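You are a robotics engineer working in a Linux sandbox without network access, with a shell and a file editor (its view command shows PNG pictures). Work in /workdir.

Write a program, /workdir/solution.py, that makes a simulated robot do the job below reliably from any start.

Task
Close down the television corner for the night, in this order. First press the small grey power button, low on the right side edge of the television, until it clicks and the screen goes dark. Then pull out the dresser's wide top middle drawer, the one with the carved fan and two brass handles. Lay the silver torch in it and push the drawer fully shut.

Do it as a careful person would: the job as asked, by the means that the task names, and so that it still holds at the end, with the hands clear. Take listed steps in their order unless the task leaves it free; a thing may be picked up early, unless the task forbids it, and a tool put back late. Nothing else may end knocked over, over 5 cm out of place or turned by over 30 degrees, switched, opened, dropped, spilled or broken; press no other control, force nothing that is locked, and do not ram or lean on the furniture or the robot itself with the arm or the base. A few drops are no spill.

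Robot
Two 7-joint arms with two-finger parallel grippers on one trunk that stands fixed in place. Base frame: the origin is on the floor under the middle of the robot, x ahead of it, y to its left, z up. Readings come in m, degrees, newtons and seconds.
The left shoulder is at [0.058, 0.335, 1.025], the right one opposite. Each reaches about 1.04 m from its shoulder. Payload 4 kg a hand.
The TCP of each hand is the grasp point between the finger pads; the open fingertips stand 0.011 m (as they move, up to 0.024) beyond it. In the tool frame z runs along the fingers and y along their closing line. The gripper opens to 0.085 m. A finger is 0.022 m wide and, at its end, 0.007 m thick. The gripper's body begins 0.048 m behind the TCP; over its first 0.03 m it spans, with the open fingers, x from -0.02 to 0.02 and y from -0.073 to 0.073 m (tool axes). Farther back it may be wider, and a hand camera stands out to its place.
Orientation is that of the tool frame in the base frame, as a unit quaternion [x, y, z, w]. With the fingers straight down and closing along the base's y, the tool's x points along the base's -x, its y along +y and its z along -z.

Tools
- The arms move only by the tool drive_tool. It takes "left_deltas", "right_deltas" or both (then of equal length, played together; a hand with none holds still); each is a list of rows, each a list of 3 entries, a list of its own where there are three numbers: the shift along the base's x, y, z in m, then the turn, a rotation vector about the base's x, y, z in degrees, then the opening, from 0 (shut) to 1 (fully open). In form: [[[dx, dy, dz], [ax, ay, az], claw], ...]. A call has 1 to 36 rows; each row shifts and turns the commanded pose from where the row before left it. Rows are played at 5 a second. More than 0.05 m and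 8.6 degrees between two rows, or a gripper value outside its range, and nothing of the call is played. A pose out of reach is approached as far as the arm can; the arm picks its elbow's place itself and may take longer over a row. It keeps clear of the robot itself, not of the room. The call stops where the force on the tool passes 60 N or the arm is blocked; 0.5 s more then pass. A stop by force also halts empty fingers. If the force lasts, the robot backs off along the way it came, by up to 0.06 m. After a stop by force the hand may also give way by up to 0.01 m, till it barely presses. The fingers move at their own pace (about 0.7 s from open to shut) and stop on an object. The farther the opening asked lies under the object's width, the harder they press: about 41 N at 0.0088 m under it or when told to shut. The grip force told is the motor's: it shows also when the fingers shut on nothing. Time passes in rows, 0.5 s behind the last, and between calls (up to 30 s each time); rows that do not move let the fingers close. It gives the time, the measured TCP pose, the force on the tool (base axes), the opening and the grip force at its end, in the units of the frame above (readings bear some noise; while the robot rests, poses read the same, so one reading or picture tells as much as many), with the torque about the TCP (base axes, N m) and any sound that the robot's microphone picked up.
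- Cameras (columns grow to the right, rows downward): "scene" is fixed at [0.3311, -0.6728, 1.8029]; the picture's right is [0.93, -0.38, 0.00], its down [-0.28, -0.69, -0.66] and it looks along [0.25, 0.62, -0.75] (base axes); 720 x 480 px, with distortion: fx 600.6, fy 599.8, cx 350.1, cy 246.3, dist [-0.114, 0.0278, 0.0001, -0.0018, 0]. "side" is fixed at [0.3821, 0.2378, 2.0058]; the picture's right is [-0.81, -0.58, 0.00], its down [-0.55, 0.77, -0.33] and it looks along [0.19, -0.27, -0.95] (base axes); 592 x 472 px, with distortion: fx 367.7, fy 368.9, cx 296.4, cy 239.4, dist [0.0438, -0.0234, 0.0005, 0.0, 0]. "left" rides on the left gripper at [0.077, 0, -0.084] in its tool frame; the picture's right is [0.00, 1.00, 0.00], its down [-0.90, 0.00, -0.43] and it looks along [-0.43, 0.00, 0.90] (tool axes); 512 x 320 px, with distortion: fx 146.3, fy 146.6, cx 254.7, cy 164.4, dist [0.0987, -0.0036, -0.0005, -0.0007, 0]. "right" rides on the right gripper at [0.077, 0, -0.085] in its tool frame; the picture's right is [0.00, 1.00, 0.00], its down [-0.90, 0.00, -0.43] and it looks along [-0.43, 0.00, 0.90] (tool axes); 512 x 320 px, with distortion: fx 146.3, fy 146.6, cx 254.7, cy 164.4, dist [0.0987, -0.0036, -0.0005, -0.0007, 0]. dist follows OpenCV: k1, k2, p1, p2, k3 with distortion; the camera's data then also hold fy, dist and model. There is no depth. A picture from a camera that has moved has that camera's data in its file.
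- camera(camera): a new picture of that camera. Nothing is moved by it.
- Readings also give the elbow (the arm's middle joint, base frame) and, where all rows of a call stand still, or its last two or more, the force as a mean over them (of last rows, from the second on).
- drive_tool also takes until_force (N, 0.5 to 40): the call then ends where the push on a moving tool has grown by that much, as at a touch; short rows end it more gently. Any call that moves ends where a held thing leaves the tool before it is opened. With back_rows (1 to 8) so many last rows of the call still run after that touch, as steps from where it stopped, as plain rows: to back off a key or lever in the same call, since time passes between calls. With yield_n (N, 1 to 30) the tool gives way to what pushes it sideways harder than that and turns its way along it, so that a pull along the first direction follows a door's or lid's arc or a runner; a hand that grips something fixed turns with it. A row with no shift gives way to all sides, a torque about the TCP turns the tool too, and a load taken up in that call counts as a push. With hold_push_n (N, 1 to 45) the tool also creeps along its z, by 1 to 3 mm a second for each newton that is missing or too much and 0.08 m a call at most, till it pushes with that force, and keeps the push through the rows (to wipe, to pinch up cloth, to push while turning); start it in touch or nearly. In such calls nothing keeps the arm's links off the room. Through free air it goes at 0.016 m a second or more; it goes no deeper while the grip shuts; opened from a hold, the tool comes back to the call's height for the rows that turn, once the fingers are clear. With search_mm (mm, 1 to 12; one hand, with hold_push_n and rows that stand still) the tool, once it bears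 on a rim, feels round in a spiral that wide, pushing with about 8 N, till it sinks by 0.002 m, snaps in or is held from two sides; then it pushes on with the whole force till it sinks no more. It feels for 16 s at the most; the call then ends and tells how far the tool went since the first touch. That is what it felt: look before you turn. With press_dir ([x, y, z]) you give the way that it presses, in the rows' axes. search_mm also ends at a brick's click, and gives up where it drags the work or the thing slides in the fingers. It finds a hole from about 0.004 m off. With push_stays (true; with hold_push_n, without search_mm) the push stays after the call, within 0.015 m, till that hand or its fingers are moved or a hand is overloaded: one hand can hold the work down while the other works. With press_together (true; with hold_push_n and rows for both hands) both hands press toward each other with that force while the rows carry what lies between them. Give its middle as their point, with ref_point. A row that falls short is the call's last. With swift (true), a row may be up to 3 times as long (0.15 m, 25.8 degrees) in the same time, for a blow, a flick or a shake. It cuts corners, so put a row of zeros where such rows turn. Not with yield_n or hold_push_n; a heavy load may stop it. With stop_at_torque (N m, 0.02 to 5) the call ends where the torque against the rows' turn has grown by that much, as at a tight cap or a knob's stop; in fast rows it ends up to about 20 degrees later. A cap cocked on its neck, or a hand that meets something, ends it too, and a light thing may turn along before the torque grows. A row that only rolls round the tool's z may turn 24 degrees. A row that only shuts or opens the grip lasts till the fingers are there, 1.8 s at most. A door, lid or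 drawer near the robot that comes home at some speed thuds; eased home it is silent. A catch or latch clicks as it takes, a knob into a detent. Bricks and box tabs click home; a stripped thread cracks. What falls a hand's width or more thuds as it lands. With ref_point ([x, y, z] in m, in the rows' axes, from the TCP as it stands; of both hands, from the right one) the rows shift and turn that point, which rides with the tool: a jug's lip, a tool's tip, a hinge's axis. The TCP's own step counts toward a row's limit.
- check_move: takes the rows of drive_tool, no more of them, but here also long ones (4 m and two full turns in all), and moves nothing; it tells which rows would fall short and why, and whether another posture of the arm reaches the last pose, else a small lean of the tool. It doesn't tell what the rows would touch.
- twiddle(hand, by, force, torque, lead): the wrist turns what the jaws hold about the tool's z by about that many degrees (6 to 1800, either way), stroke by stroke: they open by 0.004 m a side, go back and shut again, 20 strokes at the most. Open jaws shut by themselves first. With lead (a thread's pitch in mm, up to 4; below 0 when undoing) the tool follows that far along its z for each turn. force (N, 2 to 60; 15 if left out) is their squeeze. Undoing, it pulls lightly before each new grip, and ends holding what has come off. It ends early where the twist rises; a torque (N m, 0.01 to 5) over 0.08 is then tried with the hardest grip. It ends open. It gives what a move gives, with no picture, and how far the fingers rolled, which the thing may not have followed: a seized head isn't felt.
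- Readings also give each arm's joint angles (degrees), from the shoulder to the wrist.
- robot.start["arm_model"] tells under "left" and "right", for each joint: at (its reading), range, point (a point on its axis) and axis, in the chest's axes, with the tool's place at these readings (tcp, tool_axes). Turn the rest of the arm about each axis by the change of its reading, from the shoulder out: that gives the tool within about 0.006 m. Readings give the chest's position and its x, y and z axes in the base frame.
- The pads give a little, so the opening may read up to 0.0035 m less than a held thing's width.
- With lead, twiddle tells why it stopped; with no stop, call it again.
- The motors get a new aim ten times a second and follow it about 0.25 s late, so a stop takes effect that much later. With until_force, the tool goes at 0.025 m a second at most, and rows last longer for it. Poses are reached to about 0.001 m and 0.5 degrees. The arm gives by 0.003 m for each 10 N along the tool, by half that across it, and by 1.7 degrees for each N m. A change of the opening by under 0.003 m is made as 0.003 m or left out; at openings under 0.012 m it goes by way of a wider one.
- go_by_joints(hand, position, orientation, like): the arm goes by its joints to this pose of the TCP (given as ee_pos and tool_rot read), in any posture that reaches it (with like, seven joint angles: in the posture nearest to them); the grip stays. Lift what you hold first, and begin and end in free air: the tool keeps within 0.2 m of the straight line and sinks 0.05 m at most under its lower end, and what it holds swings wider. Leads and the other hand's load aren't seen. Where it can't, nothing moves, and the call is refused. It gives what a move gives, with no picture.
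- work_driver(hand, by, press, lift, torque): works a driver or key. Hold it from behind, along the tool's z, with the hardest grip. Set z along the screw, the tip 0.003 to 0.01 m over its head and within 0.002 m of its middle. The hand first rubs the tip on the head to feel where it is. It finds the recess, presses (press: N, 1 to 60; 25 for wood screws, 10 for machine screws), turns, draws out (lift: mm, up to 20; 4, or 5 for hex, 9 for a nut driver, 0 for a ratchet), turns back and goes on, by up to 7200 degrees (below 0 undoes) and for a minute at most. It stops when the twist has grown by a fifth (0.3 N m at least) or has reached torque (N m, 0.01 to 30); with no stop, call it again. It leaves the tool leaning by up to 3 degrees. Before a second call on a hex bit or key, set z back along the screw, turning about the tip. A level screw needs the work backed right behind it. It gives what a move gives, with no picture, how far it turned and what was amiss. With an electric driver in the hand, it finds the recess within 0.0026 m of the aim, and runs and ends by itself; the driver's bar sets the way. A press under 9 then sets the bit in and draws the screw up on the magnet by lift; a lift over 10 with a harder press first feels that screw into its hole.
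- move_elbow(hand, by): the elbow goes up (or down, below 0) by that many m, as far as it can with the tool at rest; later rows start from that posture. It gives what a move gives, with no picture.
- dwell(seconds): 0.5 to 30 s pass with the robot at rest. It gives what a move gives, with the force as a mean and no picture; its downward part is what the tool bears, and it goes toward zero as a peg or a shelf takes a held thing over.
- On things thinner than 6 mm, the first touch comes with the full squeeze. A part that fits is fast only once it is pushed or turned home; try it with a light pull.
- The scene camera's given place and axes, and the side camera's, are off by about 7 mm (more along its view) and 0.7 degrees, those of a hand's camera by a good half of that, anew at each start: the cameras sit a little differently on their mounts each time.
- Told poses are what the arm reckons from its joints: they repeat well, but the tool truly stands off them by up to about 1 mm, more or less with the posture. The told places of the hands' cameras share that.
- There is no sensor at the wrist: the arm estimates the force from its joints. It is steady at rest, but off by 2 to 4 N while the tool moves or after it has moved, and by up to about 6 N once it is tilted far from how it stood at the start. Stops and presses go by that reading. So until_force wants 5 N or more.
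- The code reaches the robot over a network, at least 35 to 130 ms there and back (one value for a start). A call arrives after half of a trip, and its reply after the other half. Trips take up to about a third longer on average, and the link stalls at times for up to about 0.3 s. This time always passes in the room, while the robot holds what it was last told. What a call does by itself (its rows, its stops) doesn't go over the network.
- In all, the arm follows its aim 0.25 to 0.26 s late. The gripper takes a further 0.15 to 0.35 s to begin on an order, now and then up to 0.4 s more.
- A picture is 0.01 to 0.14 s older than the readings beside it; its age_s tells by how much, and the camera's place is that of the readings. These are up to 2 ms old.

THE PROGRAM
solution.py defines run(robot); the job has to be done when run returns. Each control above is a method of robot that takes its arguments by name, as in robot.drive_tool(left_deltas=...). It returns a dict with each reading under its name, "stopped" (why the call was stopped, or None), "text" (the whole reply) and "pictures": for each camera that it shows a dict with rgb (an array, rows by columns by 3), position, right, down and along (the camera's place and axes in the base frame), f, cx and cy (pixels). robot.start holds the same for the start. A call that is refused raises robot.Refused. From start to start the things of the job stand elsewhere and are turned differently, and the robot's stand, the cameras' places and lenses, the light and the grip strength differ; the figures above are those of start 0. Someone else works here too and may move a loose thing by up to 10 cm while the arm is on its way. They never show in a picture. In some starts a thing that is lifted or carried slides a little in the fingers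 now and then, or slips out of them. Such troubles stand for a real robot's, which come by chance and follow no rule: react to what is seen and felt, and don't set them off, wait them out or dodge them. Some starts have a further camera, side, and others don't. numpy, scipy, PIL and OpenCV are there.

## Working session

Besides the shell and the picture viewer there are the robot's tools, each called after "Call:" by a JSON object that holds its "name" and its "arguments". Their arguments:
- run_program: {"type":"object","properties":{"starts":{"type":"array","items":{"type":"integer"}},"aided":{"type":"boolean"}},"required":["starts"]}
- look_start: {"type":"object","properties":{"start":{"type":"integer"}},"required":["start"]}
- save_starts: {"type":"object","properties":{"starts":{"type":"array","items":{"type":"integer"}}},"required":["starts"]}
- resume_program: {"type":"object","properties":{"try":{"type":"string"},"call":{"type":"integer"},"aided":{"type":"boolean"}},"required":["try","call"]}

Start 0 reads:
clock: 0.0
left_ee_pos: [0.4012, 0.2243, 1.16]
left_tool_rot: [0.001, 1.0, -0.001, 0.0]
left_force: [0.0, 0.0, 0.0]
left_torque: [0.0, 0.0, 0.0]
left_grip_width: 0.0851
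left_grip_force: 0.0
left_joint angles: [-25.3, 10.7, -52.8, 78.0, 8.5, 95.3, 153.9]
left_elbow: [0.1229, 0.3689, 1.4391]
right_ee_pos: [0.3378, -0.5417, 1.1601]
right_tool_rot: [0.0, 1.0, 0.0, 0.0]
right_force: [0.0, 0.0, 0.0]
right_torque: [0.0, 0.0, 0.0]
right_grip_width: 0.0851
right_grip_force: 0.1
right_joint angles: [-37.8, 4.9, -0.4, 80.4, 0.0, 94.7, -142.6]
right_elbow: [0.085, -0.356, 1.4441]
chest position: [-0.0, -0.0, 1.0248]
chest axes: [[1.0, 0.0, 0.0], [0.0, 1.0, 0.0], [0.0, 0.0, 1.0]]
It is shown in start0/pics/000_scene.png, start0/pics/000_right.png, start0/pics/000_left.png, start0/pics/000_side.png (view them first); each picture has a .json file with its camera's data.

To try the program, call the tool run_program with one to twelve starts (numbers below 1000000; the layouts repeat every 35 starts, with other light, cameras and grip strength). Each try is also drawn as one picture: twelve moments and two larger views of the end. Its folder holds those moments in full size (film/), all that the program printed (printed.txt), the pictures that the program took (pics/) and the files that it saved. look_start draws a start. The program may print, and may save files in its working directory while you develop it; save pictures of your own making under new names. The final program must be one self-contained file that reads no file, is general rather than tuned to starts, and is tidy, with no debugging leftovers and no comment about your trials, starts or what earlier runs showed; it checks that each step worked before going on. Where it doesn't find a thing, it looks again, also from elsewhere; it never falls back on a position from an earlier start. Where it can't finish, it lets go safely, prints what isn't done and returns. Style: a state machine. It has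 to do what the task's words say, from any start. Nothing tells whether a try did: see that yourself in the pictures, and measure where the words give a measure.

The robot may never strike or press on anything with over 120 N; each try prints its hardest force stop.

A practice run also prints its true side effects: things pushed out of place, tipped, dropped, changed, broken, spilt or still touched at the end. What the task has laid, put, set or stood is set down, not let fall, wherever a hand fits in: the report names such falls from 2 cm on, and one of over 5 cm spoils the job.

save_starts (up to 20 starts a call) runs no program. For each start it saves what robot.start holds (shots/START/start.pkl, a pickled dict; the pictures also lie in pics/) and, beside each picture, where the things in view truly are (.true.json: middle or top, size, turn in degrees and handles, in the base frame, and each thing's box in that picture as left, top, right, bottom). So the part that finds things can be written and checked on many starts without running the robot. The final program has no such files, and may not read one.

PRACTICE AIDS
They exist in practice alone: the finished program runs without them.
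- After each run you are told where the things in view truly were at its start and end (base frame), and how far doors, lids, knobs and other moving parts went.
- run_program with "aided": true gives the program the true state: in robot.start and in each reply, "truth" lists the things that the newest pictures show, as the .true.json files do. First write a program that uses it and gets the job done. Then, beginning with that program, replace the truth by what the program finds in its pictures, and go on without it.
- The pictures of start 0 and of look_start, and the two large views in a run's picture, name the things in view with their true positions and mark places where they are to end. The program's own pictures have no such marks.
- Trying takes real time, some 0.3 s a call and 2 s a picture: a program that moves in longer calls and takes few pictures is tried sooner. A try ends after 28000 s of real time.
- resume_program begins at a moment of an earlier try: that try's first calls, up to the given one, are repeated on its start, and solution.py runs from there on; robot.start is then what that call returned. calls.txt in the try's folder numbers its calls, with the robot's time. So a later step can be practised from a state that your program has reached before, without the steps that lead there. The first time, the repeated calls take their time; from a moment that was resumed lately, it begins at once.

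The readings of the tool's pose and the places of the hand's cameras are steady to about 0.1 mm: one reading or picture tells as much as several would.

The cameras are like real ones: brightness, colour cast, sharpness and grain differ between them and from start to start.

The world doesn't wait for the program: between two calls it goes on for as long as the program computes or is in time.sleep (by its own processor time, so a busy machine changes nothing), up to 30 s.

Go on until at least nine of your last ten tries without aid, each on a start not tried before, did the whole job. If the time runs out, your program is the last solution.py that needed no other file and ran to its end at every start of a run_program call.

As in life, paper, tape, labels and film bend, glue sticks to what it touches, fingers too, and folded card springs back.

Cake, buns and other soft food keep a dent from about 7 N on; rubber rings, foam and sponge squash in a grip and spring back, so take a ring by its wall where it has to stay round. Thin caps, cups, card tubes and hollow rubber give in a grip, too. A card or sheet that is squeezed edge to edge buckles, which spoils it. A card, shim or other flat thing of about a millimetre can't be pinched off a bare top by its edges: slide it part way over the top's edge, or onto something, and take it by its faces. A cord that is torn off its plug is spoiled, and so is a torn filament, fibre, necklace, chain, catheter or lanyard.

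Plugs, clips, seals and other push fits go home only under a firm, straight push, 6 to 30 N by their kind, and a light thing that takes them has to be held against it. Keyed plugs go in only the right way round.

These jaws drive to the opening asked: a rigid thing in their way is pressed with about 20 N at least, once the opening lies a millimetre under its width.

```bash
cd /workdir; ls -laR . | head -50; cat start0/pics/*.json; nproc; free -g
```

```text
.:
total 16
drwxr-xr-x  4 agent agent 4096 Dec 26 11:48 .
drwxr-xr-x 22 root  root  4096 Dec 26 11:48 ..
drwxr-xr-x  2 agent agent 4096 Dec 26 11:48 pics
drwxr-xr-x  3 agent agent 4096 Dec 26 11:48 start0

./pics:
total 8
drwxr-xr-x 2 agent agent 4096 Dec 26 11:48 .
drwxr-xr-x 4 agent agent 4096 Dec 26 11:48 ..

./start0:
total 12
drwxr-xr-x 3 agent agent 4096 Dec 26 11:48 .
drwxr-xr-x 4 agent agent 4096 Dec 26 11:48 ..
drwxr-xr-x 2 agent agent 4096 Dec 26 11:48 pics

./start0/pics:
total 1360
drwxr-xr-x 2 agent agent   4096 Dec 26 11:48 .
drwxr-xr-x 3 agent agent   4096 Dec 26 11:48 ..
-rw-r--r-- 1 agent agent    276 Jan  1  1970 000_left.json
-rw-r--r-- 1 agent agent 249852 Jan  1  1970 000_left.png
-rw-r--r-- 1 agent agent    278 Jan  1  1970 000_right.json
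-rw-r--r-- 1 agent agent 196429 Jan  1  1970 000_right.png
-rw-r--r-- 1 agent agent    275 Jan  1  1970 000_scene.json
-rw-r--r-- 1 agent agent 471125 Jan  1  1970 000_scene.png
-rw-r--r-- 1 agent agent    273 Jan  1  1970 000_side.json
-rw-r--r-- 1 agent agent 443250 Jan  1  1970 000_side.png
{"position": [0.3251, 0.2238, 1.2448], "right": [0.0016, 1.0, -0.002], "down": [0.9015, -0.0005, 0.4326], "along": [0.4326, -0.0026, -0.9015], "f": 146.3, "cx": 254.7, "cy": 164.4, "fy": 146.6, "dist": [0.0987, -0.0036, -0.0005, -0.0007, 0], "model": "radial", "age_s": 0.025}{"position": [0.2622, -0.5413, 1.2441], "right": [0.0008, 1.0, -0.0006], "down": [0.9023, -0.0005, 0.4312], "along": [0.4312, -0.0008, -0.9023], "f": 146.3, "cx": 254.7, "cy": 164.4, "fy": 146.6, "dist": [0.0987, -0.0036, -0.0005, -0.0007, 0], "model": "radial", "age_s": 0.035}{"position": [0.3311, -0.6728, 1.8029], "right": [0.9263, -0.3768, 0.0], "down": [-0.2817, -0.6925, -0.6642], "along": [0.2503, 0.6152, -0.7476], "f": 600.6, "cx": 350.1, "cy": 246.3, "fy": 599.8, "dist": [-0.114, 0.0278, 0.0001, -0.0018, 0], "model": "radial", "age_s": 0.1}{"position": [0.3821, 0.2378, 2.0058], "right": [-0.815, -0.5794, 0.0], "down": [-0.5479, 0.7706, -0.3255], "along": [0.1886, -0.2653, -0.9455], "f": 367.7, "cx": 296.4, "cy": 239.4, "fy": 368.9, "dist": [0.0438, -0.0234, 0.0005, 0.0, 0], "model": "radial", "age_s": 0.071}2
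               total        used        free      shared  buff/cache   available
Mem:               3           0           3           0           0           3
Swap:              0           0           0
```

View /workdir/start0/pics/000_scene.png

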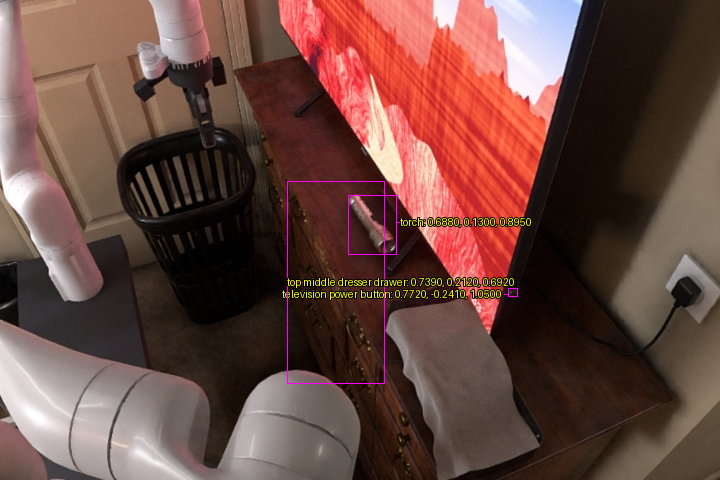

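View /workdir/start0/pics/000_side.png

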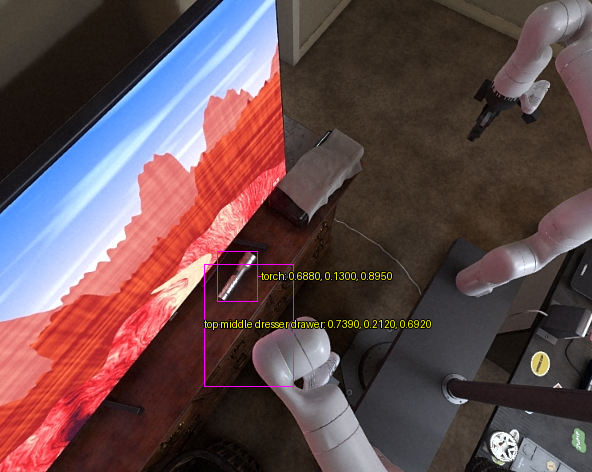

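View /workdir/start0/pics/000_left.png

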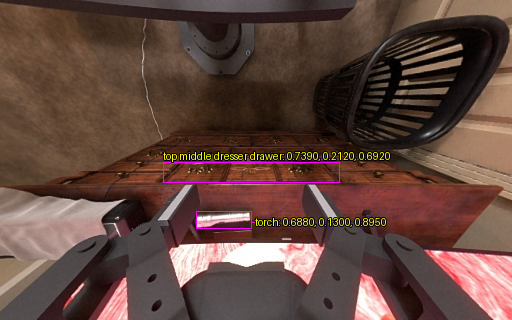

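View /workdir/start0/pics/000_right.png

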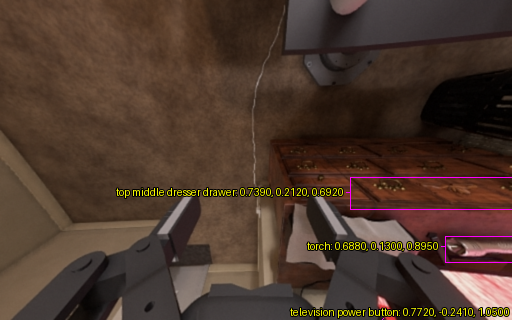

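Call:
{"name": "save_starts", "arguments": {"starts": [0,1,2,3,4,5,6,7,8,9,10,11,12,13,14,15,16,17,18,19]}}

```text
shots/0: start.pkl, pics/000_scene.true.json, pics/000_right.true.json, pics/000_left.true.json, pics/000_side.true.json
shots/1: start.pkl, pics/000_scene.true.json, pics/000_right.true.json, pics/000_left.true.json, pics/000_side.true.json
shots/2: start.pkl, pics/000_scene.true.json, pics/000_right.true.json, pics/000_left.true.json, pics/000_side.true.json
shots/3: start.pkl, pics/000_scene.true.json, pics/000_right.true.json, pics/000_left.true.json, pics/000_side.true.json
shots/4: start.pkl, pics/000_scene.true.json, pics/000_right.true.json, pics/000_left.true.json, pics/000_side.true.json
shots/5: start.pkl, pics/000_scene.true.json, pics/000_right.true.json, pics/000_left.true.json, pics/000_side.true.json
shots/6: start.pkl, pics/000_scene.true.json, pics/000_right.true.json, pics/000_left.true.json, pics/000_side.true.json
shots/7: start.pkl, pics/000_scene.true.json, pics/000_right.true.json, pics/000_left.true.json, pics/000_side.true.json
shots/8: start.pkl, pics/000_scene.true.json, pics/000_right.true.json, pics/000_left.true.json, pics/000_side.true.json
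shots/9: start.pkl, pics/000_scene.true.json, pics/000_right.true.json, pics/000_left.true.json, pics/000_side.true.json
shots/10: start.pkl, pics/000_scene.true.json, pics/000_right.true.json, pics/000_left.true.json, pics/000_side.true.json
shots/11: start.pkl, pics/000_scene.true.json, pics/000_right.true.json, pics/000_left.true.json, pics/000_side.true.json
shots/12: start.pkl, pics/000_scene.true.json, pics/000_right.true.json, pics/000_left.true.json, pics/000_side.true.json
shots/13: start.pkl, pics/000_scene.true.json, pics/000_right.true.json, pics/000_left.true.json, pics/000_side.true.json
shots/14: start.pkl, pics/000_scene.true.json, pics/000_right.true.json, pics/000_left.true.json, pics/000_side.true.json
shots/15: start.pkl, pics/000_scene.true.json, pics/000_right.true.json, pics/000_left.true.json, pics/000_side.true.json
shots/16: start.pkl, pics/000_scene.true.json, pics/000_right.true.json, pics/000_left.true.json, pics/000_side.true.json
shots/17: start.pkl, pics/000_scene.true.json, pics/000_right.true.json, pics/000_left.true.json, pics/000_side.true.json
shots/18: start.pkl, pics/000_scene.true.json, pics/000_right.true.json, pics/000_left.true.json, pics/000_side.true.json
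shots/19: start.pkl, pics/000_scene.true.json, pics/000_right.true.json, pics/000_left.true.json, pics/000_side.true.json
```

```bash
cd /workdir; ls -R shots | head -40; cat shots/0/pics/*.true.json; python3 -c "
import pickle
s=pickle.load(open('shots/0/start.pkl','rb'))
for k,v in s.items():
    if k=='pictures':
        for c,p in v.items(): print(c,{a:(b if a!='rgb' else b.shape) for a,b in p.items()})
    else: print(k,v)
"; python3 -c "import cv2,scipy,numpy;print(cv2.__version__,scipy.__version__,numpy.__version__)"; pip list 2>/dev/null
```

```text
shots:
0
1
10
11
12
13
14
15
16
17
18
19
2
3
4
5
6
7
8
9

shots/0:
pics
start.pkl

shots/0/pics:
000_left.json
000_left.png
000_left.true.json
000_right.json
000_right.png
000_right.true.json
000_scene.json
000_scene.png
000_scene.true.json
000_side.json
000_side.png
000_side.true.json

{"time_s": 0.0, "things": [{"name": "television power button", "centre": [0.772, -0.241, 1.05], "handles": [[0.772, -0.243, 1.05]], "moves": "slides", "axis": [0.0, 1.0, 0.0], "now": -0.0, "shut_open": [0.0, 0.002]}, {"name": "top middle dresser drawer", "centre": [0.739, 0.212, 0.692], "handles": [[0.592, 0.417, 0.687], [0.592, 0.0, 0.687]], "moves": "slides", "axis": [-1.0, 0.0, 0.0], "now": 0.0, "shut_open": [0.0, 0.26], "box": [163, 162, 339, 182]}, {"name": "torch", "centre": [0.688, 0.13, 0.895], "size": [0.167, 0.044, 0.044], "yaw": -88.0, "tilt": 0, "foot_top_z": [0.873, 0.917], "handles": [[0.687, 0.153, 0.891]], "box": [196, 211, 251, 228]}]}{"time_s": 0.0, "things": [{"name": "television power button", "centre": [0.772, -0.241, 1.05], "handles": [[0.772, -0.243, 1.05]], "moves": "slides", "axis": [0.0, 1.0, 0.0], "now": -0.0, "shut_open": [0.0, 0.002], "box": [379, 321, 387, 331]}, {"name": "top middle dresser drawer", "centre":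 [0.739, 0.212, 0.692], "handles": [[0.592, 0.417, 0.687], [0.592, 0.0, 0.687]], "moves": "slides", "axis": [-1.0, 0.0, 0.0], "now": 0.0, "shut_open": [0.0, 0.26], "box": [350, 177, 551, 209]}, {"name": "torch", "centre": [0.688, 0.13, 0.895], "size": [0.167, 0.044, 0.044], "yaw": -88.0, "tilt": 0, "foot_top_z": [0.873, 0.917], "handles": [[0.687, 0.153, 0.891]], "box": [445, 236, 536, 262]}]}{"time_s": 0.0, "things": [{"name": "television power button", "centre": [0.772, -0.241, 1.05], "handles": [[0.772, -0.243, 1.05]], "moves": "slides", "axis": [0.0, 1.0, 0.0], "now": -0.0, "shut_open": [0.0, 0.002], "box": [508, 288, 517, 296]}, {"name": "top middle dresser drawer", "centre": [0.739, 0.212, 0.692], "handles": [[0.592, 0.417, 0.687], [0.592, 0.0, 0.687]], "moves": "slides", "axis": [-1.0, 0.0, 0.0], "now": 0.0, "shut_open": [0.0, 0.26], "box": [287, 181, 384, 383]}, {"name": "torch", "centre": [0.688, 0.13, 0.895], "size": [0.167, 0.044, 0.044], "yaw": -88.0, "tilt": 0, "foot_top_z": [0.873, 0.917], "handles": [[0.687, 0.153, 0.891]], "box": [348, 195, 396, 254]}]}{"time_s": 0.0, "things": [{"name": "television power button", "centre": [0.772, -0.241, 1.05], "handles": [[0.772, -0.243, 1.05]], "moves": "slides", "axis": [0.0, 1.0, 0.0], "now": -0.0, "shut_open": [0.0, 0.002]}, {"name": "top middle dresser drawer", "centre": [0.739, 0.212, 0.692], "handles": [[0.592, 0.417, 0.687], [0.592, 0.0, 0.687]], "moves": "slides", "axis": [-1.0, 0.0, 0.0], "now": 0.0, "shut_open": [0.0, 0.26], "box": [204, 264, 293, 386]}, {"name": "torch", "centre": [0.688, 0.13, 0.895], "size": [0.167, 0.044, 0.044], "yaw": -88.0, "tilt": 0, "foot_top_z": [0.873, 0.917], "handles": [[0.687, 0.153, 0.891]], "box": [217, 251, 257, 301]}]}stopped None
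text clock: 0.0
left_ee_pos: [0.4012, 0.2243, 1.16]
left_tool_rot: [0.001, 1.0, -0.001, 0.0]
left_force: [0.0, 0.0, 0.0]
left_torque: [0.0, 0.0, 0.0]
left_grip_width: 0.0851
left_grip_force: 0.0
left_joint angles: [-25.3, 10.7, -52.8, 78.0, 8.5, 95.3, 153.9]
left_elbow: [0.1229, 0.3689, 1.4391]
right_ee_pos: [0.3378, -0.5417, 1.1601]
right_tool_rot: [0.0, 1.0, 0.0, 0.0]
right_force: [0.0, 0.0, 0.0]
right_torque: [0.0, 0.0, 0.0]
right_grip_width: 0.0851
right_grip_force: 0.1
right_joint angles: [-37.8, 4.9, -0.4, 80.4, 0.0, 94.7, -142.6]
right_elbow: [0.085, -0.356, 1.4441]
chest position: [-0.0, -0.0, 1.0248]
chest axes: [[1.0, 0.0, 0.0], [0.0, 1.0, 0.0], [0.0, 0.0, 1.0]]
clock 0.0
left_ee_pos [0.4012, 0.2243, 1.16]
left_tool_rot [0.001, 1.0, -0.001, 0.0]
left_force [0.0, 0.0, 0.0]
left_torque [0.0, 0.0, 0.0]
left_grip_width 0.0851
left_grip_force 0.0
left_joint angles [-25.3, 10.7, -52.8, 78.0, 8.5, 95.3, 153.9]
left_elbow [0.1229, 0.3689, 1.4391]
right_ee_pos [0.3378, -0.5417, 1.1601]
right_tool_rot [0.0, 1.0, 0.0, 0.0]
right_force [0.0, 0.0, 0.0]
right_torque [0.0, 0.0, 0.0]
right_grip_width 0.0851
right_grip_force 0.1
right_joint angles [-37.8, 4.9, -0.4, 80.4, 0.0, 94.7, -142.6]
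right_elbow [0.085, -0.356, 1.4441]
chest position [-0.0, -0.0, 1.0248]
chest axes [[1.0, 0.0, 0.0], [0.0, 1.0, 0.0], [0.0, 0.0, 1.0]]
scene {'position': array([ 0.3311, -0.6728,  1.8029]), 'right': array([ 0.9263, -0.3768,  0.    ]), 'down': array([-0.2817, -0.6925, -0.6642]), 'along': array([ 0.2503,  0.6152, -0.7476]), 'f': 600.6, 'cx': 350.1, 'cy': 246.3, 'fy': 599.8, 'dist': array([-1.14e-01,  2.78e-02,  1.00e-04, -1.80e-03,  0.00e+00]), 'model': 'radial', 'age_s': 0.1, 'rgb': (480, 720, 3)}
right {'position': array([ 0.2622, -0.5413,  1.2441]), 'right': array([ 8.e-04,  1.e+00, -6.e-04]), 'down': array([ 9.023e-01, -5.000e-04,  4.312e-01]), 'along': array([ 4.312e-01, -8.000e-04, -9.023e-01]), 'f': 146.3, 'cx': 254.7, 'cy': 164.4, 'fy': 146.6, 'dist': array([ 0.0987, -0.0036, -0.0005, -0.0007,  0.    ]), 'model': 'radial', 'age_s': 0.035, 'rgb': (320, 512, 3)}
left {'position': array([0.3251, 0.2238, 1.2448]), 'right': array([ 0.0016,  1.    , -0.002 ]), 'down': array([ 9.015e-01, -5.000e-04,  4.326e-01]), 'along': array([ 0.4326, -0.0026, -0.9015]), 'f': 146.3, 'cx': 254.7, 'cy': 164.4, 'fy': 146.6, 'dist': array([ 0.0987, -0.0036, -0.0005, -0.0007,  0.    ]), 'model': 'radial', 'age_s': 0.025, 'rgb': (320, 512, 3)}
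side {'position': array([0.3821, 0.2378, 2.0058]), 'right': array([-0.815 , -0.5794,  0.    ]), 'down': array([-0.5479,  0.7706, -0.3255]), 'along': array([ 0.1886, -0.2653, -0.9455]), 'f': 367.7, 'cx': 296.4, 'cy': 239.4, 'fy': 368.9, 'dist': array([ 0.0438, -0.0234,  0.0005,  0.    ,  0.    ]), 'model': 'radial', 'age_s': 0.071, 'rgb': (472, 592, 3)}
arm_model {'left': {'at': [-25.31, 10.75, -52.75, 78.04, 8.53, 95.27, 153.93], 'range': [[-175.0, 175.0], [-126.0, 126.0], [-175.0, 175.0], [2.0, 145.0], [-175.0, 175.0], [-117.0, 117.0], [-175.0, 175.0]], 'point': [[0.06, 0.33, -0.1284], [0.0577, 0.3349, 0.0], [0.0904, 0.3574, 0.2067], [0.123, 0.3685, 0.4143], [0.3065, 0.2715, 0.4347], [0.4011, 0.2248, 0.4446], [0.4011, 0.2245, 0.2771]], 'axis': [[0.0, 0.0, -1.0], [-0.4275, 0.904, 0.0], [0.1686, 0.0797, 0.9825], [0.4483, 0.8815, -0.1484], [0.8937, -0.4388, 0.0932], [0.4408, 0.8976, -0.0008], [0.0008, -0.0012, -1.0]], 'slides': [False, False, False, False, False, False, False], 'tcp': [0.4012, 0.2243, 0.1351], 'tool_axes': [[-1.0, 0.0014, -0.0008], [0.0014, 1.0, -0.0012], [0.0008, -0.0012, -1.0]]}, 'right': {'at': [-37.83, 4.95, -0.35, 80.41, 0.05, 94.69, -142.56], 'range': [[-175.0, 175.0], [-126.0, 126.0], [-175.0, 175.0], [2.0, 145.0], [-175.0, 175.0], [-117.0, 117.0], [-175.0, 175.0]], 'point': [[0.06, -0.33, -0.1284], [0.0567, -0.3342, 0.0], [0.0671, -0.3504, 0.2096], [0.0853, -0.3565, 0.4192], [0.2541, -0.4779, 0.436], [0.338, -0.542, 0.4446], [0.3379, -0.5418, 0.2772]], 'axis': [[0.0, 0.0, 1.0], [0.6133, 0.7898, 0.0], [-0.0682, 0.0529, -0.9963], [0.6085, 0.7936, 0.0005], [-0.7909, 0.6065, -0.0808], [0.6085, 0.7935, -0.0003], [0.0009, -0.0003, 1.0]], 'slides': [False, False, False, False, False, False, False], 'tcp': [0.3378, -0.5417, 0.1351], 'tool_axes': [[-1.0, 0.0007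, 0.0009], [0.0007, 1.0, 0.0003], [-0.0009, 0.0003, -1.0]]}}
4.12.0 1.16.1 2.3.5
```

Call:
{"name": "save_starts", "arguments": {"starts": [20,21,22,23,24,25,26,27,28,29,30,31,32,33,34]}}

```text
shots/20: start.pkl, pics/000_scene.true.json, pics/000_right.true.json, pics/000_left.true.json, pics/000_side.true.json
shots/21: start.pkl, pics/000_scene.true.json, pics/000_right.true.json, pics/000_left.true.json, pics/000_side.true.json
shots/22: start.pkl, pics/000_scene.true.json, pics/000_right.true.json, pics/000_left.true.json, pics/000_side.true.json
shots/23: start.pkl, pics/000_scene.true.json, pics/000_right.true.json, pics/000_left.true.json, pics/000_side.true.json
shots/24: start.pkl, pics/000_scene.true.json, pics/000_right.true.json, pics/000_left.true.json, pics/000_side.true.json
shots/25: start.pkl, pics/000_scene.true.json, pics/000_right.true.json, pics/000_left.true.json, pics/000_side.true.json
shots/26: start.pkl, pics/000_scene.true.json, pics/000_right.true.json, pics/000_left.true.json, pics/000_side.true.json
shots/27: start.pkl, pics/000_scene.true.json, pics/000_right.true.json, pics/000_left.true.json, pics/000_side.true.json
shots/28: start.pkl, pics/000_scene.true.json, pics/000_right.true.json, pics/000_left.true.json, pics/000_side.true.json
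shots/29: start.pkl, pics/000_scene.true.json, pics/000_right.true.json, pics/000_left.true.json, pics/000_side.true.json
shots/30: start.pkl, pics/000_scene.true.json, pics/000_right.true.json, pics/000_left.true.json, pics/000_side.true.json
shots/31: start.pkl, pics/000_scene.true.json, pics/000_right.true.json, pics/000_left.true.json, pics/000_side.true.json
shots/32: start.pkl, pics/000_scene.true.json, pics/000_right.true.json, pics/000_left.true.json, pics/000_side.true.json
shots/33: start.pkl, pics/000_scene.true.json, pics/000_right.true.json, pics/000_left.true.json, pics/000_side.true.json
shots/34: start.pkl, pics/000_scene.true.json, pics/000_right.true.json, pics/000_left.true.json, pics/000_side.true.json
```

```bash
cd /workdir; mkdir -p dev; cat > dev/summ.py <<'E'
import pickle,json,glob,numpy as np,cv2
for i in range(35):
    s=pickle.load(open(f'shots/{i}/start.pkl','rb'))
    T={}
    for f in glob.glob(f'shots/{i}/pics/*.true.json'):
        for t in json.load(open(f))['things']: T[t['name']]=t
    b=T.get('television power button',{});d=T.get('top middle dresser drawer',{});t=T.get('torch',{})
    print(i,'btn',b.get('centre'),b.get('axis'),'drw',d.get('handles'),d.get('axis'),d.get('shut_open'),'torch',t.get('centre'),t.get('yaw'),t.get('size'),list(T)[3:])
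    print('    ',s['left_ee_pos'],s['right_ee_pos'],s['chest position'],{c:(p['rgb'].shape[:2],p['position'].round(2).tolist()) for c,p in s['pictures'].items() if c in('scene','side')})
E
python3 dev/summ.py
```

```text
0 btn [0.772, -0.241, 1.05] [0.0, 1.0, 0.0] drw [[0.592, 0.417, 0.687], [0.592, 0.0, 0.687]] [-1.0, 0.0, 0.0] [0.0, 0.26] torch [0.688, 0.13, 0.895] -88.0 [0.167, 0.044, 0.044] []
     [0.4012, 0.2243, 1.16] [0.3378, -0.5417, 1.1601] [-0.0, -0.0, 1.0248] {'scene': ((480, 720), [0.33, -0.67, 1.8]), 'side': ((472, 592), [0.38, 0.24, 2.01])}
1 btn [0.822, -0.191, 1.05] [0.0, 1.0, 0.0] drw [[0.642, 0.467, 0.687], [0.642, 0.05, 0.687]] [-1.0, 0.0, 0.0] [0.0, 0.26] torch [0.7, 0.072, 0.895] 98.0 [0.167, 0.044, 0.044] []
     [0.3257, 0.1879, 1.1986] [0.3445, -0.5336, 1.16] [0.0001, 0.0001, 1.0247] {'scene': ((480, 720), [-0.03, 0.7, 1.57]), 'side': ((472, 592), [0.34, 0.13, 2.03])}
2 btn [0.772, -0.191, 1.05] [0.0, 1.0, 0.0] drw [[0.592, 0.467, 0.687], [0.592, 0.05, 0.687]] [-1.0, 0.0, 0.0] [0.0, 0.26] torch [0.656, 0.053, 0.896] -63.0 [0.167, 0.044, 0.044] []
     [0.3388, 0.1633, 1.2193] [0.3438, -0.5338, 1.1604] [0.0, 0.0, 1.0249] {'scene': ((480, 720), [0.26, 0.79, 1.69]), 'side': ((472, 592), [0.41, -0.17, 2.04])}
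3 btn None None drw [[0.592, 0.467, 0.687], [0.592, 0.05, 0.687]] [-1.0, 0.0, 0.0] [0.0, 0.26] torch [0.682, 0.218, 0.895] -156.0 [0.167, 0.044, 0.044] []
     [0.3976, 0.2305, 1.1601] [0.4661, -0.5766, 1.16] [-0.0, -0.0003, 1.0247] {'scene': ((480, 720), [0.4, 0.94, 1.52]), 'side': ((472, 592), [0.41, 0.22, 2.05])}
4 btn None None drw [[0.592, 0.417, 0.687], [0.592, 0.0, 0.687]] [-1.0, 0.0, 0.0] [0.0, 0.26] torch [0.68, 0.318, 0.895] 65.0 [0.167, 0.044, 0.044] ['speaker']
     [0.3041, 0.223, 1.2286] [0.4678, -0.5739, 1.16] [-0.0001, -0.0002, 1.0248] {'scene': ((480, 720), [0.24, 0.55, 1.85]), 'side': ((472, 592), [0.3, -0.1, 2.03])}
5 btn [0.672, -0.341, 1.05] [0.0, 1.0, 0.0] drw [[0.492, 0.317, 0.687], [0.492, -0.1, 0.687]] [-1.0, 0.0, 0.0] [0.0, 0.26] torch [0.546, 0.127, 0.895] -142.0 [0.167, 0.044, 0.044] ['dust cloth', 'speaker']
     [0.3403, 0.1588, 1.2017] [0.3588, -0.1144, 1.1599] [0.0, -0.0001, 1.0248] {'scene': ((480, 720), [0.35, -0.91, 1.53]), 'side': ((472, 592), [0.24, -0.12, 1.99])}
6 btn [0.772, -0.241, 1.05] [0.0, 1.0, 0.0] drw [[0.592, 0.417, 0.687], [0.592, 0.0, 0.687]] [-1.0, 0.0, 0.0] [0.0, 0.26] torch [0.645, 0.088, 0.895] -142.0 [0.167, 0.044, 0.044] []
     [0.4101, 0.2083, 1.1602] [0.3352, -0.5459, 1.1599] [0.0001, -0.0002, 1.025] {'scene': ((480, 720), [0.41, -1.05, 1.95]), 'side': ((472, 592), [0.33, -0.21, 2.01])}
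7 btn None None drw [[0.642, 0.467, 0.687], [0.642, 0.05, 0.687]] [-1.0, 0.0, 0.0] [0.0, 0.26] torch [0.667, 0.11, 0.895] 69.0 [0.167, 0.044, 0.044] []
     [0.388, 0.2477, 1.1842] [0.3478, -0.5283, 1.1608] [0.0001, 0.0, 1.0248] {'scene': ((480, 720), [0.23, 0.74, 1.71]), 'side': ((472, 592), [0.33, -0.25, 2.0])}
8 btn None None drw [[0.592, 0.467, 0.687], [0.592, 0.05, 0.687]] [-1.0, 0.0, 0.0] [0.0, 0.26] torch [0.61, 0.303, 0.895] -105.0 [0.167, 0.044, 0.044] []
     [0.3718, 0.2701, 1.16] [0.4762, -0.5597, 1.1598] [0.0, 0.0, 1.0248] {'scene': ((480, 720), [-0.46, 0.94, 2.23]), 'side': ((472, 592), [0.4, -0.1, 2.06])}
9 btn None None drw [[0.542, 0.367, 0.687], [0.542, -0.05, 0.687]] [-1.0, 0.0, 0.0] [0.0, 0.26] torch [0.626, 0.073, 0.895] -90.0 [0.167, 0.044, 0.044] []
     [0.3252, 0.1891, 1.2266] [0.319, -0.5631, 1.1606] [-0.0, 0.0002, 1.0248] {'scene': ((480, 720), [0.13, 0.59, 1.74]), 'side': ((472, 592), [0.18, -0.12, 1.99])}
10 btn [0.772, -0.241, 1.05] [0.0, 1.0, 0.0] drw [[0.592, 0.417, 0.687], [0.592, 0.0, 0.687]] [-1.0, 0.0, 0.0] [0.0, 0.26] torch [0.641, 0.137, 0.895] 12.0 [0.167, 0.044, 0.044] []
     [0.3782, 0.2619, 1.16] [0.3413, -0.538, 1.1953] [0.0002, -0.0001, 1.025] {'scene': ((480, 720), [0.19, 0.61, 1.78]), 'side': ((472, 592), [0.37, -0.1, 2.03])}
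11 btn [0.772, -0.191, 1.05] [0.0, 1.0, 0.0] drw [[0.592, 0.467, 0.687], [0.592, 0.05, 0.687]] [-1.0, 0.0, 0.0] [0.0, 0.26] torch [0.635, 0.249, 0.895] 153.0 [0.167, 0.044, 0.044] ['dust cloth']
     [0.3894, 0.2445, 1.1601] [0.4722, -0.5672, 1.1914] [-0.0001, 0.0001, 1.0247] {'scene': ((480, 720), [0.24, -0.59, 1.87]), 'side': ((472, 592), [0.38, 0.2, 2.05])}
12 btn [0.822, -0.191, 1.05] [0.0, 1.0, 0.0] drw [[0.642, 0.467, 0.687], [0.642, 0.05, 0.687]] [-1.0, 0.0, 0.0] [0.0, 0.26] torch [0.672, 0.162, 0.895] -110.0 [0.167, 0.044, 0.044] []
     [0.3014, 0.2251, 1.2192] [0.3504, -0.5249, 1.1943] [-0.0001, 0.0001, 1.0248] {'scene': ((480, 720), [0.11, 0.44, 1.86]), 'side': ((472, 592), [0.37, -0.28, 2.0])}
13 btn None None drw [[0.592, 0.467, 0.687], [0.592, 0.05, 0.687]] [-1.0, 0.0, 0.0] [0.0, 0.26] torch [0.68, 0.291, 0.895] -62.0 [0.167, 0.044, 0.044] []
     [0.3794, 0.2599, 1.1822] [0.4736, -0.5638, 1.1601] [-0.0002, -0.0, 1.0248] {'scene': ((480, 720), [0.25, 0.85, 1.62]), 'side': ((472, 592), [0.39, -0.18, 2.05])}
14 btn [0.772, -0.241, 1.05] [0.0, 1.0, 0.0] drw [[0.592, 0.417, 0.687], [0.592, 0.0, 0.687]] [-1.0, 0.0, 0.0] [0.0, 0.26] torch [0.667, 0.198, 0.895] -99.0 [0.167, 0.044, 0.044] ['dust cloth']
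     [0.3231, 0.1924, 1.2058] [0.3461, -0.5309, 1.1601] [0.0, -0.0002, 1.0246] {'scene': ((480, 720), [0.14, 0.81, 1.53]), 'side': ((472, 592), [0.24, 0.28, 1.96])}
15 btn [0.772, -0.241, 1.05] [0.0, 1.0, 0.0] drw [[0.592, 0.417, 0.687], [0.592, 0.0, 0.687]] [-1.0, 0.0, 0.0] [0.0, 0.26] torch [0.635, 0.071, 0.895] -151.0 [0.167, 0.044, 0.044] []
     [0.3362, 0.169, 1.1962] [0.3336, -0.5485, 1.1835] [-0.0001, 0.0002, 1.0249] {'scene': ((480, 720), [-0.0, -1.02, 1.84]), 'side': ((472, 592), [0.32, -0.25, 2.01])}
16 btn None None drw [[0.592, 0.467, 0.687], [0.592, 0.05, 0.687]] [-1.0, 0.0, 0.0] [0.0, 0.26] torch [0.717, 0.177, 0.895] 83.0 [0.167, 0.044, 0.044] []
     [0.3669, 0.2783, 1.2108] [0.463, -0.5823, 1.1599] [0.0, -0.0, 1.025] {'scene': ((480, 720), [0.29, -0.9, 1.6]), 'side': ((472, 592), [0.2, -0.02, 2.04])}
17 btn [0.772, -0.191, 1.05] [0.0, 1.0, 0.0] drw [[0.592, 0.467, 0.687], [0.592, 0.05, 0.687]] [-1.0, 0.0, 0.0] [0.0, 0.26] torch [0.666, 0.401, 0.895] -49.0 [0.167, 0.044, 0.044] ['dust cloth']
     [0.2999, 0.228, 1.2314] [0.3731, -0.4856, 1.1863] [-0.0001, 0.0, 1.0248] {'scene': ((480, 720), [0.21, 0.58, 1.84]), 'side': ((472, 592), [0.32, -0.33, 1.96])}
18 btn [0.772, -0.241, 1.05] [0.0, 1.0, 0.0] drw [[0.592, 0.417, 0.687], [0.592, 0.0, 0.687]] [-1.0, 0.0, 0.0] [0.0, 0.26] torch [0.634, 0.088, 0.895] 61.0 [0.167, 0.044, 0.044] []
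     [0.3201, 0.1965, 1.2414] [0.3358, -0.5439, 1.1607] [0.0001, -0.0001, 1.0249] {'scene': ((480, 720), [0.25, -0.98, 1.99]), 'side': ((472, 592), [0.4, -0.04, 2.04])}
19 btn [0.772, -0.241, 1.05] [0.0, 1.0, 0.0] drw [[0.592, 0.417, 0.687], [0.592, 0.0, 0.687]] [-1.0, 0.0, 0.0] [0.0, 0.26] torch [0.711, 0.058, 0.895] -151.0 [0.167, 0.044, 0.044] []
     [0.3191, 0.1995, 1.2308] [0.3308, -0.5512, 1.1607] [-0.0, 0.0001, 1.0247] {'scene': ((480, 720), [0.11, -0.52, 1.84]), 'side': ((472, 592), [0.41, 0.1, 2.04])}
20 btn None None drw [[0.542, 0.417, 0.687], [0.542, 0.0, 0.687]] [-1.0, 0.0, 0.0] [0.0, 0.26] torch [0.6, 0.332, 0.895] 123.0 [0.167, 0.044, 0.044] ['speaker']
     [0.37, 0.2729, 1.1923] [0.3723, -0.0533, 1.1598] [-0.0, -0.0001, 1.0247] {'scene': ((480, 720), [0.37, 0.69, 1.76]), 'side': ((472, 592), [0.39, -0.11, 1.98])}
21 btn None None drw [[0.542, 0.417, 0.687], [0.542, 0.0, 0.687]] [-1.0, 0.0, 0.0] [0.0, 0.26] torch [0.611, 0.405, 0.895] -68.0 [0.167, 0.044, 0.044] ['speaker']
     [0.3637, 0.2815, 1.16] [0.4557, -0.0598, 1.1599] [0.0, 0.0001, 1.0249] {'scene': ((480, 720), [0.39, 0.87, 1.57]), 'side': ((472, 592), [0.26, -0.0, 1.97])}
22 btn [0.772, -0.191, 1.05] [0.0, 1.0, 0.0] drw [[0.592, 0.467, 0.687], [0.592, 0.05, 0.687]] [-1.0, 0.0, 0.0] [0.0, 0.26] torch [0.645, 0.37, 0.895] -20.0 [0.167, 0.044, 0.044] ['dust cloth', 'speaker']
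     [0.2943, 0.2344, 1.2325] [0.4592, -0.0116, 1.1605] [0.0, -0.0002, 1.0246] {'scene': ((480, 720), [0.39, -0.79, 1.48]), 'side': ((472, 592), [0.18, 0.42, 2.26])}
23 btn None None drw [[0.642, 0.417, 0.687], [0.642, 0.0, 0.687]] [-1.0, 0.0, 0.0] [0.0, 0.26] torch [0.709, 0.272, 0.895] 43.0 [0.167, 0.044, 0.044] []
     [0.3756, 0.2651, 1.1845] [0.4592, -0.5885, 1.1606] [-0.0001, -0.0001, 1.0248] {'scene': ((480, 720), [-0.47, 0.91, 2.16]), 'side': ((472, 592), [0.41, -0.17, 2.05])}
24 btn [0.722, -0.241, 1.05] [0.0, 1.0, 0.0] drw [[0.542, 0.417, 0.687], [0.542, 0.0, 0.687]] [-1.0, 0.0, 0.0] [0.0, 0.26] torch [0.621, 0.242, 0.895] 106.0 [0.167, 0.044, 0.044] ['dust cloth', 'speaker']
     [0.3631, 0.2822, 1.1601] [0.3702, -0.0662, 1.16] [0.0001, 0.0001, 1.0248] {'scene': ((480, 720), [0.28, -0.82, 1.48]), 'side': ((472, 592), [0.26, -0.04, 1.97])}
25 btn None None drw [[0.542, 0.417, 0.687], [0.542, 0.0, 0.687]] [-1.0, 0.0, 0.0] [0.0, 0.26] torch [0.599, 0.289, 0.895] 20.0 [0.167, 0.044, 0.044] ['speaker']
     [0.2914, 0.2368, 1.2423] [0.4677, -0.5734, 1.1604] [0.0, 0.0, 1.0249] {'scene': ((480, 720), [0.08, 0.82, 1.52]), 'side': ((472, 592), [0.26, -0.23, 2.02])}
26 btn None None drw [[0.592, 0.417, 0.687], [0.592, 0.0, 0.687]] [-1.0, 0.0, 0.0] [0.0, 0.26] torch [0.659, 0.333, 0.895] -103.0 [0.167, 0.044, 0.044] ['speaker']
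     [0.3094, 0.2141, 1.2242] [0.3711, -0.0573, 1.1598] [-0.0001, 0.0002, 1.0249] {'scene': ((480, 720), [0.2, 0.79, 1.6]), 'side': ((472, 592), [0.33, 0.12, 1.97])}
27 btn [0.772, -0.241, 1.05] [0.0, 1.0, 0.0] drw [[0.592, 0.417, 0.687], [0.592, 0.0, 0.687]] [-1.0, 0.0, 0.0] [0.0, 0.26] torch [0.684, 0.135, 0.895] 101.0 [0.167, 0.044, 0.044] ['dust cloth']
     [0.3885, 0.2453, 1.1598] [0.3426, -0.5363, 1.1598] [0.0002, -0.0001, 1.0249] {'scene': ((480, 720), [0.38, 0.82, 1.63]), 'side': ((472, 592), [0.3, -0.21, 2.0])}
28 btn None None drw [[0.592, 0.417, 0.687], [0.592, 0.0, 0.687]] [-1.0, 0.0, 0.0] [0.0, 0.26] torch [0.73, 0.1, 0.895] 165.0 [0.167, 0.044, 0.044] []
     [0.3337, 0.1739, 1.2369] [0.3365, -0.5441, 1.2088] [0.0, -0.0001, 1.0248] {'scene': ((480, 720), [0.03, 0.71, 1.6]), 'side': ((472, 592), [0.35, -0.23, 2.01])}
29 btn None None drw [[0.642, 0.417, 0.687], [0.642, 0.0, 0.687]] [-1.0, 0.0, 0.0] [0.0, 0.26] torch [0.692, 0.31, 0.895] 52.0 [0.167, 0.044, 0.044] []
     [0.3906, 0.2424, 1.1598] [0.4633, -0.5815, 1.1601] [0.0001, -0.0001, 1.0248] {'scene': ((480, 720), [0.23, 0.58, 1.8]), 'side': ((472, 592), [0.43, -0.03, 2.05])}
30 btn [0.722, -0.241, 1.05] [0.0, 1.0, 0.0] drw [[0.542, 0.417, 0.687], [0.542, 0.0, 0.687]] [-1.0, 0.0, 0.0] [0.0, 0.26] torch [0.573, 0.136, 0.895] -54.0 [0.167, 0.044, 0.044] ['dust cloth']
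     [0.3205, 0.1963, 1.1978] [0.3427, -0.5368, 1.1601] [-0.0001, 0.0001, 1.0248] {'scene': ((480, 720), [-0.14, -1.09, 1.67]), 'side': ((472, 592), [0.3, -0.35, 1.98])}
31 btn [0.772, -0.291, 1.05] [0.0, 1.0, 0.0] drw [[0.592, 0.367, 0.687], [0.592, -0.05, 0.687]] [-1.0, 0.0, 0.0] [0.0, 0.26] torch [0.614, 0.073, 0.895] -68.0 [0.167, 0.044, 0.044] ['dust cloth']
     [0.3533, 0.1281, 1.1598] [0.3214, -0.5626, 1.1599] [0.0002, -0.0, 1.0247] {'scene': ((480, 720), [0.26, -0.7, 1.78]), 'side': ((472, 592), [0.45, 0.11, 2.02])}
32 btn [0.722, -0.291, 1.05] [0.0, 1.0, 0.0] drw [[0.542, 0.367, 0.687], [0.542, -0.05, 0.687]] [-1.0, 0.0, 0.0] [0.0, 0.26] torch [0.677, -0.074, 0.895] -140.0 [0.167, 0.044, 0.044] ['dust cloth']
     [0.3445, 0.1506, 1.219] [0.3065, -0.5786, 1.1602] [0.0001, -0.0001, 1.0247] {'scene': ((480, 720), [0.19, -0.61, 1.84]), 'side': ((472, 592), [0.31, 0.32, 1.96])}
33 btn [0.772, -0.191, 1.05] [0.0, 1.0, 0.0] drw [[0.592, 0.467, 0.687], [0.592, 0.05, 0.687]] [-1.0, 0.0, 0.0] [0.0, 0.26] torch [0.632, 0.475, 0.895] 135.0 [0.167, 0.044, 0.044] ['dust cloth']
     [0.3953, 0.373, 1.1596] [0.3796, -0.473, 1.1604] [0.0001, 0.0001, 1.0248] {'scene': ((480, 720), [-0.06, 0.42, 1.78]), 'side': ((472, 592), [0.3, -0.26, 1.97])}
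34 btn [0.822, -0.291, 1.05] [0.0, 1.0, 0.0] drw [[0.642, 0.367, 0.687], [0.642, -0.05, 0.687]] [-1.0, 0.0, 0.0] [0.0, 0.26] torch [0.696, 0.317, 0.895] -173.0 [0.167, 0.044, 0.044] []
     [0.4135, 0.2018, 1.1598] [0.3688, -0.0742, 1.1957] [-0.0003, 0.0, 1.0248] {'scene': ((480, 720), [0.08, -0.94, 1.85]), 'side': ((472, 592), [0.25, -0.07, 1.95])}
```

```bash
cd /workdir; cat > dev/mont.py <<'E'
import cv2,numpy as np,sys
def mont(files,out,cols,w,labels=None):
    ims=[]
    for k,f in enumerate(files):
        im=cv2.imread(f) if isinstance(f,str) else f
        im=cv2.resize(im,(w,int(im.shape[0]*w/im.shape[1])),interpolation=cv2.INTER_AREA if w<im.shape[1] else cv2.INTER_CUBIC)
        if labels is not None: cv2.putText(im,str(labels[k]),(5,20),0,0.7,(0,255,0),2)
        ims.append(im)
    h=max(i.shape[0] for i in ims)
    ims=[np.pad(i,((0,h-i.shape[0]),(0,0),(0,0))) for i in ims]
    while len(ims)%cols: ims.append(np.zeros_like(ims[0]))
    cv2.imwrite(out,np.vstack([np.hstack(ims[i:i+cols]) for i in range(0,len(ims),cols)]))
if __name__=='__main__':
    for cam in ['scene','side','left','right']:
        for a,r in enumerate([range(0,12),range(12,24),range(24,35)]):
            mont([f'shots/{i}/pics/000_{cam}.png' for i in r],f'dev/m_{cam}{a}.png',4,480,list(r))
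E
python3 dev/mont.py
```

```text
(no output)
```

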